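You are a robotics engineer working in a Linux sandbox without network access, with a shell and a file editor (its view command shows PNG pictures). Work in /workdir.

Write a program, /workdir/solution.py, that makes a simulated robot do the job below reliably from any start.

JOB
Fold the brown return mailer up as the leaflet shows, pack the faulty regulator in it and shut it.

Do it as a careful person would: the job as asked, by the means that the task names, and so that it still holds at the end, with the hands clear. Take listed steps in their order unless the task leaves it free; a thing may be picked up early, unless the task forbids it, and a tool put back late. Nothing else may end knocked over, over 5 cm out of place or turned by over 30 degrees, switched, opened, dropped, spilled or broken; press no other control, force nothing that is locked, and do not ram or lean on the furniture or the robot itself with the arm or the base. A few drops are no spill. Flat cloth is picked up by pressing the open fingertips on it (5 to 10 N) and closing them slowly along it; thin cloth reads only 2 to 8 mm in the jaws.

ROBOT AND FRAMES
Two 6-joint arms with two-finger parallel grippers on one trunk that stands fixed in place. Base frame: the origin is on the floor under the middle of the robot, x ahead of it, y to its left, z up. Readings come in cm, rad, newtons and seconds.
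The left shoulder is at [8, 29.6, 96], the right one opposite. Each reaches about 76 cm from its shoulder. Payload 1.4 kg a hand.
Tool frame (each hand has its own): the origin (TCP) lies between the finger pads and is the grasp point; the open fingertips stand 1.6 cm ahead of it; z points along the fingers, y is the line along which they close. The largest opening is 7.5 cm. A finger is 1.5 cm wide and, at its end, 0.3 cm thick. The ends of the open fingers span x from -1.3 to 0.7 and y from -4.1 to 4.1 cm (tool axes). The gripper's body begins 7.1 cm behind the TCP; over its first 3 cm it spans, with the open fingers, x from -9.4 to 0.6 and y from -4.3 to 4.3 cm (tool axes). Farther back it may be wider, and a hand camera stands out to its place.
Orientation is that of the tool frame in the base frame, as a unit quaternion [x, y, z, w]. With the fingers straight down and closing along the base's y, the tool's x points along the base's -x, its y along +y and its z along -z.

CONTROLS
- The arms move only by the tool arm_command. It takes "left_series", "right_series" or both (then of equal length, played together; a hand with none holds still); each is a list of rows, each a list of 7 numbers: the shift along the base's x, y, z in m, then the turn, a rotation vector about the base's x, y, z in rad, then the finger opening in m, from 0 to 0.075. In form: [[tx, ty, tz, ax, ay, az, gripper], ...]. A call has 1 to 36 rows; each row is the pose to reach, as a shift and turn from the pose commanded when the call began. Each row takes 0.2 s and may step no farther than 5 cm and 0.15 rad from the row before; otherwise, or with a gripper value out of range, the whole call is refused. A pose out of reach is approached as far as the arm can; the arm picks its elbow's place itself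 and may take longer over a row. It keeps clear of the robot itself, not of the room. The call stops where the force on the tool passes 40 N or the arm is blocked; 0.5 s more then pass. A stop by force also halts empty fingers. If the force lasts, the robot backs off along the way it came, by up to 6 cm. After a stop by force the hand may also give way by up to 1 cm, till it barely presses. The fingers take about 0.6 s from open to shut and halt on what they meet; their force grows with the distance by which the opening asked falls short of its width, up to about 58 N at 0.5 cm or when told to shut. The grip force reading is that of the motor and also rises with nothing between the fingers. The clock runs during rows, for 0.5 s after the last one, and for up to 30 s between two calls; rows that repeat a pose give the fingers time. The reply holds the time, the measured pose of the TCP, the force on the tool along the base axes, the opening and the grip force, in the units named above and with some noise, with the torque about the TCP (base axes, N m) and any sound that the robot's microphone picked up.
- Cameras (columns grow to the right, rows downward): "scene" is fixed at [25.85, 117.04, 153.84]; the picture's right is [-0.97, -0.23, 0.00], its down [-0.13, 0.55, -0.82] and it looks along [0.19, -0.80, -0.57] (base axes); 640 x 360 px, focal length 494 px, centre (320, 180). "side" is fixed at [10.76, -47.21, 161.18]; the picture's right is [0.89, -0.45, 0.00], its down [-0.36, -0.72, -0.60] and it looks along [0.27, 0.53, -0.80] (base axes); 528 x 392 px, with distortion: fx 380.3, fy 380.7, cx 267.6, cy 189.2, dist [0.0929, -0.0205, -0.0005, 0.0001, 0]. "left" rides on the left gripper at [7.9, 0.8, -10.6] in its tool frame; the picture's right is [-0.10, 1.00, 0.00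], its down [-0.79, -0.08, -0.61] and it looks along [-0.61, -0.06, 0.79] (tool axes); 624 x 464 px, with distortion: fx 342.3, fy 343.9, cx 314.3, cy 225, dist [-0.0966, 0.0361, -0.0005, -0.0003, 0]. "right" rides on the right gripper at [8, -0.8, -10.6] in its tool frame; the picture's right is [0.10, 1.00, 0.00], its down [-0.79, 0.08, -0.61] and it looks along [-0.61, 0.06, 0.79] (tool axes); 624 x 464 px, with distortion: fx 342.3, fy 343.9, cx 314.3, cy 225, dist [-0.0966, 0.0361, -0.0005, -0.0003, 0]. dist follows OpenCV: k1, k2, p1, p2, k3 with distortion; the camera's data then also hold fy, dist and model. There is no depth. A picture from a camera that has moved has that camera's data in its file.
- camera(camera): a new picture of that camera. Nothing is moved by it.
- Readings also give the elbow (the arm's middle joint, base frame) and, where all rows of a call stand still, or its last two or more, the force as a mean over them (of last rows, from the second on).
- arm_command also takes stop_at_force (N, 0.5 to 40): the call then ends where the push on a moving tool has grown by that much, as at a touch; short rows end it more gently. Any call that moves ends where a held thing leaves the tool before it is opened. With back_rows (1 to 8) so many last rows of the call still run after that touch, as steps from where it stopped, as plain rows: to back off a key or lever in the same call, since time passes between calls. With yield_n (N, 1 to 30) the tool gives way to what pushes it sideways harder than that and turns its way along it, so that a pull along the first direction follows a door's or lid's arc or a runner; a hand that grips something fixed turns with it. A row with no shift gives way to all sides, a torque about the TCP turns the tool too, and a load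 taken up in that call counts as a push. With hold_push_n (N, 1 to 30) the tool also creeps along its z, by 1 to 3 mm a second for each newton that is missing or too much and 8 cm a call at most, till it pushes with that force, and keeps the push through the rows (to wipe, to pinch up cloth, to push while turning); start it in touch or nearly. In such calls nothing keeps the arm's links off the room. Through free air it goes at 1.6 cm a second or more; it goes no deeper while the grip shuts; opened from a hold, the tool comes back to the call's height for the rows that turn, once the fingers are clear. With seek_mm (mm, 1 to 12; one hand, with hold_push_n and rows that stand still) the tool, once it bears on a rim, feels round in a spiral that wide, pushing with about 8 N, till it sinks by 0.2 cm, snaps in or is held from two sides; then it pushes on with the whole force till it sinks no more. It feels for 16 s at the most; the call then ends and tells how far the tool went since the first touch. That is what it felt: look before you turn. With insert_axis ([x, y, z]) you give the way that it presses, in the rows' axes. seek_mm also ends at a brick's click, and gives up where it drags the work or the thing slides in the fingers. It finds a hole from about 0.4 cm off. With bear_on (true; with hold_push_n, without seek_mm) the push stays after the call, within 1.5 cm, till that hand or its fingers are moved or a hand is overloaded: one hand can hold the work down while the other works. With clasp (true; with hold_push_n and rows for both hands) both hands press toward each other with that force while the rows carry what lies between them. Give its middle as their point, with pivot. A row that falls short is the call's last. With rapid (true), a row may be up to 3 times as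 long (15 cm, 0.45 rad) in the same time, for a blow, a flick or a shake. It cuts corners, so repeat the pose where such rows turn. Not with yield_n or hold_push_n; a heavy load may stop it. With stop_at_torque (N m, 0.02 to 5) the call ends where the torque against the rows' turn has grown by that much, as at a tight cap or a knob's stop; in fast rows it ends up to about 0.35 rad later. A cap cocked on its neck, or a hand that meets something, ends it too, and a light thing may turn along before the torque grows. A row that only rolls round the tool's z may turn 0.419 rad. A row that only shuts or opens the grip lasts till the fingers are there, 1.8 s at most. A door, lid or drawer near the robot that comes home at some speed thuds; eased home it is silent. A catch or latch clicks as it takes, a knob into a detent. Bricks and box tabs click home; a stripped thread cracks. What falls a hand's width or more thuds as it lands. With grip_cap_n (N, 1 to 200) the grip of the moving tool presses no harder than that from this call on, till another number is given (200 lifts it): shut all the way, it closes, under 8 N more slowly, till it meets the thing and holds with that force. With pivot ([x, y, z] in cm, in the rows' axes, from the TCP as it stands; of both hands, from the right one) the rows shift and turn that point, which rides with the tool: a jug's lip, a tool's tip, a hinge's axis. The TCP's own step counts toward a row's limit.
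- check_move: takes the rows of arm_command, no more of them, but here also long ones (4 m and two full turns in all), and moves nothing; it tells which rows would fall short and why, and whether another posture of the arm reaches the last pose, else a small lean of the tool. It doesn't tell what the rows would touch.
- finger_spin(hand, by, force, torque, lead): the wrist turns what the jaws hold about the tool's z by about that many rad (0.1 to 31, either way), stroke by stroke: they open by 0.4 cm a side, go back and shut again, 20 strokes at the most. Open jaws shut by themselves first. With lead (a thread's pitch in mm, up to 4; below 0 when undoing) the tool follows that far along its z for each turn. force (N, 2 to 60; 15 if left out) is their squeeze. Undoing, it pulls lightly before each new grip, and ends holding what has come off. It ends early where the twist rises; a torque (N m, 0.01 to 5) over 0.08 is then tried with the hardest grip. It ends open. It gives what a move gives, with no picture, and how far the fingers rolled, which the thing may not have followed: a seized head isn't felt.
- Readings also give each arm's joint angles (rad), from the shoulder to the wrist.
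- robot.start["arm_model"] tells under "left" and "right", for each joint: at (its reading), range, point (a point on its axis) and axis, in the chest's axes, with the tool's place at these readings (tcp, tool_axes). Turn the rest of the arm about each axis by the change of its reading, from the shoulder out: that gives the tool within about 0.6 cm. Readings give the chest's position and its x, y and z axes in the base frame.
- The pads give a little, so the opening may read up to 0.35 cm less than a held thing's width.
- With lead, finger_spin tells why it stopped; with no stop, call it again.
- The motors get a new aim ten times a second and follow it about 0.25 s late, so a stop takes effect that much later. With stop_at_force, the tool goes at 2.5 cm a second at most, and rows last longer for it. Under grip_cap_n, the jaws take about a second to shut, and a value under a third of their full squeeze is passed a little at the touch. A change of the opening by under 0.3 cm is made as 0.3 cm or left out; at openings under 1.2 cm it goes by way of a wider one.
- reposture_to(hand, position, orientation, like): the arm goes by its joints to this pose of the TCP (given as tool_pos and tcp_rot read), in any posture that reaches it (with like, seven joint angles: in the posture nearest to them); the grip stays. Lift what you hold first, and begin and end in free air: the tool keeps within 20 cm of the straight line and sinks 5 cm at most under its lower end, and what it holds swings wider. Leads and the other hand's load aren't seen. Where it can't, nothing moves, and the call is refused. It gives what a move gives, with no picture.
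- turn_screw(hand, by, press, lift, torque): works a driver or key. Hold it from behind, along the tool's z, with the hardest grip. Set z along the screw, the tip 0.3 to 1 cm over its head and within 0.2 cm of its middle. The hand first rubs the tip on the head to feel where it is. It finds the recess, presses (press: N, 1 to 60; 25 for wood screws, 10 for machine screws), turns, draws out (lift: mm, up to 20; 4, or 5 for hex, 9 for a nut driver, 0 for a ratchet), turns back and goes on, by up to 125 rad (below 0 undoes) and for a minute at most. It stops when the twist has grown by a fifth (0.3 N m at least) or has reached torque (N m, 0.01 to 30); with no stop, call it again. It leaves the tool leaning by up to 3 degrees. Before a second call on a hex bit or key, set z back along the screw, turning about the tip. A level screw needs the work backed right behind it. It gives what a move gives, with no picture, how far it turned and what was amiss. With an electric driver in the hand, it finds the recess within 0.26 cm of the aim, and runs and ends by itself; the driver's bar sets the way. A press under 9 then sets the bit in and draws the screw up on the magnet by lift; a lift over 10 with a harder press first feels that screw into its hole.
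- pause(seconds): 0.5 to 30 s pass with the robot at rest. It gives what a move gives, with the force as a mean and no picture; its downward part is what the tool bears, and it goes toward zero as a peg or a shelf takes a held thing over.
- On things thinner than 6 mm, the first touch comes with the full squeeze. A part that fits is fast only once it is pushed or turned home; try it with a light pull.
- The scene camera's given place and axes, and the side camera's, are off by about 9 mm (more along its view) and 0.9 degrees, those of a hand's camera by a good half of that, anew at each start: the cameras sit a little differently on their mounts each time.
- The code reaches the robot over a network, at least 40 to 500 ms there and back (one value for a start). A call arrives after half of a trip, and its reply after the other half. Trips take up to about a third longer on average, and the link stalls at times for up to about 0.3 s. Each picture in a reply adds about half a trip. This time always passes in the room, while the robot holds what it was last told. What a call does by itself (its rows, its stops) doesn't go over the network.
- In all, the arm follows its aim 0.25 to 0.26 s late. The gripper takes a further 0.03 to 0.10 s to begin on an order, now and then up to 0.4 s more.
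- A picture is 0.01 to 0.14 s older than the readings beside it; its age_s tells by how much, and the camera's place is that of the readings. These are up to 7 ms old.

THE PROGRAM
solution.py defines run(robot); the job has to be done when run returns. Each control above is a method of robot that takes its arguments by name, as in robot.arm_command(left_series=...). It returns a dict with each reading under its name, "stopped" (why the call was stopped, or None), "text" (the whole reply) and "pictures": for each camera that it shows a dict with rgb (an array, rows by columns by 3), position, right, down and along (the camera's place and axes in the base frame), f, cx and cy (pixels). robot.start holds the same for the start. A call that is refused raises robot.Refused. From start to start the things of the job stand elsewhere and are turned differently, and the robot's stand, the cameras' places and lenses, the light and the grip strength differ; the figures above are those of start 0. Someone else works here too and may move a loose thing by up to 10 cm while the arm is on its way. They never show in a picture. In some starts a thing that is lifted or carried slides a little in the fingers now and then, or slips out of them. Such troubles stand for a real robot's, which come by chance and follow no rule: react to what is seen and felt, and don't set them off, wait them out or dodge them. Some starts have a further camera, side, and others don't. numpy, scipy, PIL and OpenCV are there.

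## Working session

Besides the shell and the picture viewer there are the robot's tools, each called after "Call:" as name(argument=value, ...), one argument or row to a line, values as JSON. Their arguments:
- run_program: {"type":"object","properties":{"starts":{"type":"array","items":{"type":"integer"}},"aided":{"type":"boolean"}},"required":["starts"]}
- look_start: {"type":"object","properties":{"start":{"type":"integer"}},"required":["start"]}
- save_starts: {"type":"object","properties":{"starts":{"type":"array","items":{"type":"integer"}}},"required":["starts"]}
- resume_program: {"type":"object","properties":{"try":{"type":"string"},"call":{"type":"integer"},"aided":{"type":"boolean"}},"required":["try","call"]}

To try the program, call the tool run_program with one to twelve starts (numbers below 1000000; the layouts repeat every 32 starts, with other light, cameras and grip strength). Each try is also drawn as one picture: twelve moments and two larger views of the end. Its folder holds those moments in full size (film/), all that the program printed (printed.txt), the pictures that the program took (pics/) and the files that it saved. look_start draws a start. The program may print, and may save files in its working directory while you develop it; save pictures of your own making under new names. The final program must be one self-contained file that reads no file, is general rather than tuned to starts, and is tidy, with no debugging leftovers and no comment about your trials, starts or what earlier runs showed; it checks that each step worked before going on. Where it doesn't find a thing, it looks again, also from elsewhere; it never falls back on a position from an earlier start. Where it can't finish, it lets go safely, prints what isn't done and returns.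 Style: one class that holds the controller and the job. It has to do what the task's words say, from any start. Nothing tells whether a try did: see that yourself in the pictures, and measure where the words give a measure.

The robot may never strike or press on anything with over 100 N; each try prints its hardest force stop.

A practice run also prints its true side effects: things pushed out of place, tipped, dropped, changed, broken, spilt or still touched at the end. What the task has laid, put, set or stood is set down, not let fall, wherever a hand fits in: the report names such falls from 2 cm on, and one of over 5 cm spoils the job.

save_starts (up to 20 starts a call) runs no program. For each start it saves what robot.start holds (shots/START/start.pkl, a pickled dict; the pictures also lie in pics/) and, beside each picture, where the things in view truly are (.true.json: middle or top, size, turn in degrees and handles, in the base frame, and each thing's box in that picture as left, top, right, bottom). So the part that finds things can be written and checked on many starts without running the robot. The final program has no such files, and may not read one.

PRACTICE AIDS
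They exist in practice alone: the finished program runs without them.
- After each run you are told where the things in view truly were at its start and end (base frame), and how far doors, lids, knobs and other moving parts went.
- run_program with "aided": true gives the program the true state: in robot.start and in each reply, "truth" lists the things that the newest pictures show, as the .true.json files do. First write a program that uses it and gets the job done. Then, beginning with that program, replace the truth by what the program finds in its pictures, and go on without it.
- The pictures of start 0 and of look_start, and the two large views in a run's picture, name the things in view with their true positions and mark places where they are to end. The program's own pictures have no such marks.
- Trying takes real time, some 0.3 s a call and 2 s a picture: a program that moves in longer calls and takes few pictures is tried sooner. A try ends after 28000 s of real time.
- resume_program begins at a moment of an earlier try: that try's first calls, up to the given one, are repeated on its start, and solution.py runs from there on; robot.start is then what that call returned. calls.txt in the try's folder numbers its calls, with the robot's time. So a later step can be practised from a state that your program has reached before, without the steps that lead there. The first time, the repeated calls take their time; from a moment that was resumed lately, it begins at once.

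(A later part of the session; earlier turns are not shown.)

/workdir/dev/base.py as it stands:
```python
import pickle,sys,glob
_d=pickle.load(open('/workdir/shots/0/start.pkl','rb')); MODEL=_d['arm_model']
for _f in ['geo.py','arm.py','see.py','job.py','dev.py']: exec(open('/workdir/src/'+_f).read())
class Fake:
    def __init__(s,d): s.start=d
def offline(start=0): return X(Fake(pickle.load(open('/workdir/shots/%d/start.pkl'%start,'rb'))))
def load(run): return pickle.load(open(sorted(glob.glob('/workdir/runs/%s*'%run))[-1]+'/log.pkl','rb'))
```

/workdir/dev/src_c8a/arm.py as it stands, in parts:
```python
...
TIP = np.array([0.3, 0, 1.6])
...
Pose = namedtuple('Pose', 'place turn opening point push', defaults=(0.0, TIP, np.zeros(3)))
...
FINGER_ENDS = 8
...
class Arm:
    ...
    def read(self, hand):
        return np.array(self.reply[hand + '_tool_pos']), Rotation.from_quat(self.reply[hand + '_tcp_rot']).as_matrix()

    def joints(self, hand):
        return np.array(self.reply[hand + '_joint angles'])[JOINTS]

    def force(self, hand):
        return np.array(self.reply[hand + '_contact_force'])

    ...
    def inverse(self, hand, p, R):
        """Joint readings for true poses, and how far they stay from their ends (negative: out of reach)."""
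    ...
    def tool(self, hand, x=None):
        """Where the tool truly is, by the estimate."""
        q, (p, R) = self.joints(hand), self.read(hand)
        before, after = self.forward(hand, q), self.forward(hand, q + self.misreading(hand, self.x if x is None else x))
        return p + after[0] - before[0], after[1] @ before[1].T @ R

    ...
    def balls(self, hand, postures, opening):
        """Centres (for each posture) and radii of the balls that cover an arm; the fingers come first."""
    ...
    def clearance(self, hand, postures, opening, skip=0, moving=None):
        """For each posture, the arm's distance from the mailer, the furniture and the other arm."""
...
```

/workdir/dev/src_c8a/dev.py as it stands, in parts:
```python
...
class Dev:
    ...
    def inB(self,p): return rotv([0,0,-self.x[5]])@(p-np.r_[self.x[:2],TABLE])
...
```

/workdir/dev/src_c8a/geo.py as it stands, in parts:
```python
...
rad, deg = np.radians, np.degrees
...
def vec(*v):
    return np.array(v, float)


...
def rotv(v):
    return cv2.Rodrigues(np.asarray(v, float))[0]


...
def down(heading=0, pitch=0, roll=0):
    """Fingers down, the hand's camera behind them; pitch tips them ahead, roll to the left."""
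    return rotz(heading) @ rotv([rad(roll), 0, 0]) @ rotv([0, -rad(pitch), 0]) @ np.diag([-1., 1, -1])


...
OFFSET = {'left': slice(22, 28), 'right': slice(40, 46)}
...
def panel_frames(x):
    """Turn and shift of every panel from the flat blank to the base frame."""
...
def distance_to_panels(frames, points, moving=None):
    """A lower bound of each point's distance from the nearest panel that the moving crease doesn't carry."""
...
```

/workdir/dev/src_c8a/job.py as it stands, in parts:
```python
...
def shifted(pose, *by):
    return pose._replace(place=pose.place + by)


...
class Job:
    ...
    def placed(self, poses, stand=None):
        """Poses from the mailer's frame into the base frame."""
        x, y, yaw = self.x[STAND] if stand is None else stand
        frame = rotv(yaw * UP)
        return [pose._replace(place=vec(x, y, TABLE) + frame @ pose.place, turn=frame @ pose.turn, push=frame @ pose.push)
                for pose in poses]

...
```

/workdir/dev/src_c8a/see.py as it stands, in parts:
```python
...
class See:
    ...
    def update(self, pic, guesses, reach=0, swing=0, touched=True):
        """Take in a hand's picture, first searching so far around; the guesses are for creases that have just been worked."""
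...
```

View /workdir/runs/062_start21/film.png

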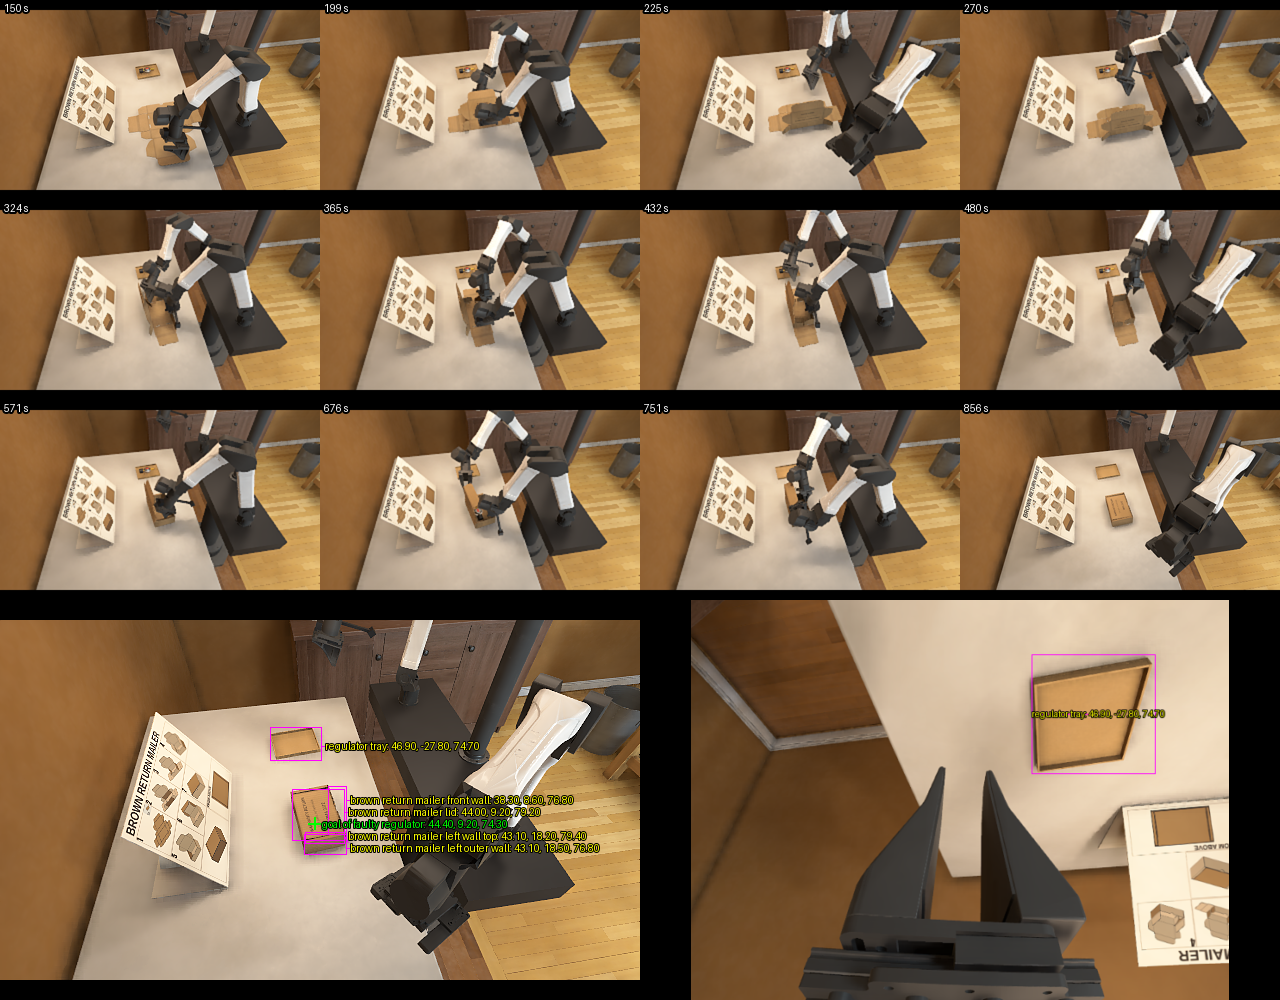

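```bash
cd /workdir; cat > /tmp/a.py <<'EOF'
exec(open('/workdir/dev/base.py').read())
c=offline(21); L={e['n']:e for e in load('062')}
for n in (245,247,248):
    e=L[n]; c.__dict__.update(pickle.loads(e['state'])); c.reply=e['r']; h='right'
    ce,r=c.balls(h,c.joints(h)[None]+c.x[OFFSET[h]],5.1); d=distance_to_panels(panel_frames(c.x),ce)[0]-r
    p,R=c.tool(h); print(n,c.inB(p+R@TIP),rotv([0,0,-c.x[5]])@R[:,2],c.force(h),[(i,d[i].round(1),c.inB(ce[0,i]).round(0)) for i in np.argsort(d)[:5] if i>7],len(r))
c.regulator=vec(46.7,-27,rad(5))
for skew in (-25,-12,0,12,25,38):
  for pitch in (12,20,28,36,44):
    put=Pose(vec(0,0.3,1.17),down(180+skew,pitch)); poses=c.placed([put,shifted(put,0,-1.3,6.5)])
    q,m=c.inverse(h,np.array([p.place-p.turn@TIP for p in poses]),np.array([p.turn for p in poses]))
    print('%d/%d %.2f %.1f %.1f'%(skew,pitch,m.min(),*c.clearance(h,q,6.5,FINGER_ENDS)),end=' | ')
  print()
EOF
python3 /tmp/a.py
```

```text
245 [ 0.45 -0.19  3.13] [-0.62  0.12 -0.78] [-6.  -5.3  0.5] [(np.int64(13), np.float64(0.6), array([ 1.,  3., 12.])), (np.int64(35), np.float64(0.6), array([ 7., -1., 21.])), (np.int64(15), np.float64(0.7), array([-0.,  4., 14.])), (np.int64(22), np.float64(0.7), array([ 0.,  4., 16.])), (np.int64(11), np.float64(1.0), array([ 3.,  3., 10.]))] 43
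247 [-0.22  0.73  1.75] [-0.64  0.16 -0.76] [-0.5 -0.6  7.2] [(np.int64(13), np.float64(0.1), array([ 1.,  4., 11.])), (np.int64(15), np.float64(0.2), array([-1.,  4., 13.])), (np.int64(22), np.float64(0.3), array([ 0.,  4., 15.])), (np.int64(11), np.float64(0.4), array([2., 4., 9.])), (np.int64(35), np.float64(0.6), array([ 7., -0., 19.]))] 43
248 [ 0.11 -1.01  7.66] [-0.63  0.13 -0.77] [-5.8 -3.4  0.9] [(np.int64(22), np.float64(0.6), array([ 0.,  3., 21.])), (np.int64(16), np.float64(1.0), array([ 1.,  1., 21.])), (np.int64(15), np.float64(1.1), array([-0.,  3., 18.])), (np.int64(13), np.float64(1.5), array([ 1.,  2., 16.])), (np.int64(24), np.float64(1.5), array([ 2.,  2., 19.]))] 43
-25/12 -0.10 -1.5 -0.9 | -25/20 0.39 -1.4 -0.8 | -25/28 0.86 -1.2 -0.4 | -25/36 1.15 -0.6 0.2 | -25/44 1.19 -0.2 0.7 | 
-12/12 -0.11 -1.1 0.3 | -12/20 0.31 -1.1 -0.1 | -12/28 0.72 -0.8 0.1 | -12/36 1.03 -0.5 0.3 | -12/44 1.04 -0.2 0.5 | 
0/12 -0.13 -0.9 1.4 | 0/20 0.22 -1.4 0.8 | 0/28 0.54 -1.3 0.7 | 0/36 0.82 -1.2 0.6 | 0/44 0.92 -0.8 0.5 | 
12/12 -0.15 -0.6 1.5 | 12/20 0.10 -1.8 0.7 | 12/28 0.32 -2.2 0.5 | 12/36 0.50 -2.6 0.3 | 12/44 0.66 -2.7 0.1 | 
25/12 -0.17 -0.6 1.0 | 25/20 -0.05 -2.0 0.6 | 25/28 0.04 -3.1 -0.8 | 25/36 0.10 -4.0 -1.5 | 25/44 0.13 -4.4 -1.3 | 
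38/12 -0.20 -1.9 -1.0 | 38/20 -0.21 -1.5 -0.5 | 38/28 -0.25 -2.7 -1.7 | 38/36 -0.33 -3.5 -1.6 | 38/44 -0.45 -4.0 -1.7 | 
```

```bash
cd /workdir; ls; ls dev | head -80; wc -l src/*.py
```

```text
dev
pics
runs
shots
solution.py
src
start0
b.py
balls.py
base.py
build.py
dry0.txt
dry1.txt
dry10.txt
dry11.txt
dry12.txt
dry13.txt
dry14.txt
dry15.txt
dry16.txt
dry17.txt
dry18.txt
dry19.txt
dry2.txt
dry20.txt
dry21.txt
dry22.txt
dry23.txt
dry24.txt
dry25.txt
dry26.txt
dry27.txt
dry28.txt
dry29.txt
dry3.txt
dry30.txt
dry31.txt
dry4.txt
dry5.txt
dry6.txt
dry7.txt
dry8.txt
dry9.txt
dryall.py
e1.py
e2.py
e3.py
e4.py
ear.py
f1.py
f10.py
f2.py
f3.py
f4.py
f5.py
f6.py
f7.py
f8.py
f9.py
flatfit.py
full.py
g1.py
g2.py
g3.py
g4.py
g5.py
g6.py
geom_truth.py
h1.py
h2.py
h3.py
i1.py
i2.py
i3.py
i4.py
i5.py
j1.py
k1.py
kinfit.py
lay.pkl
lay2.py
layout.py
leaf.png
lib.py
m.png
m1.png
mont.py
  259 src/arm.py
   66 src/dev.py
  222 src/geo.py
  767 src/job.py
  348 src/see.py
 1662 total
```

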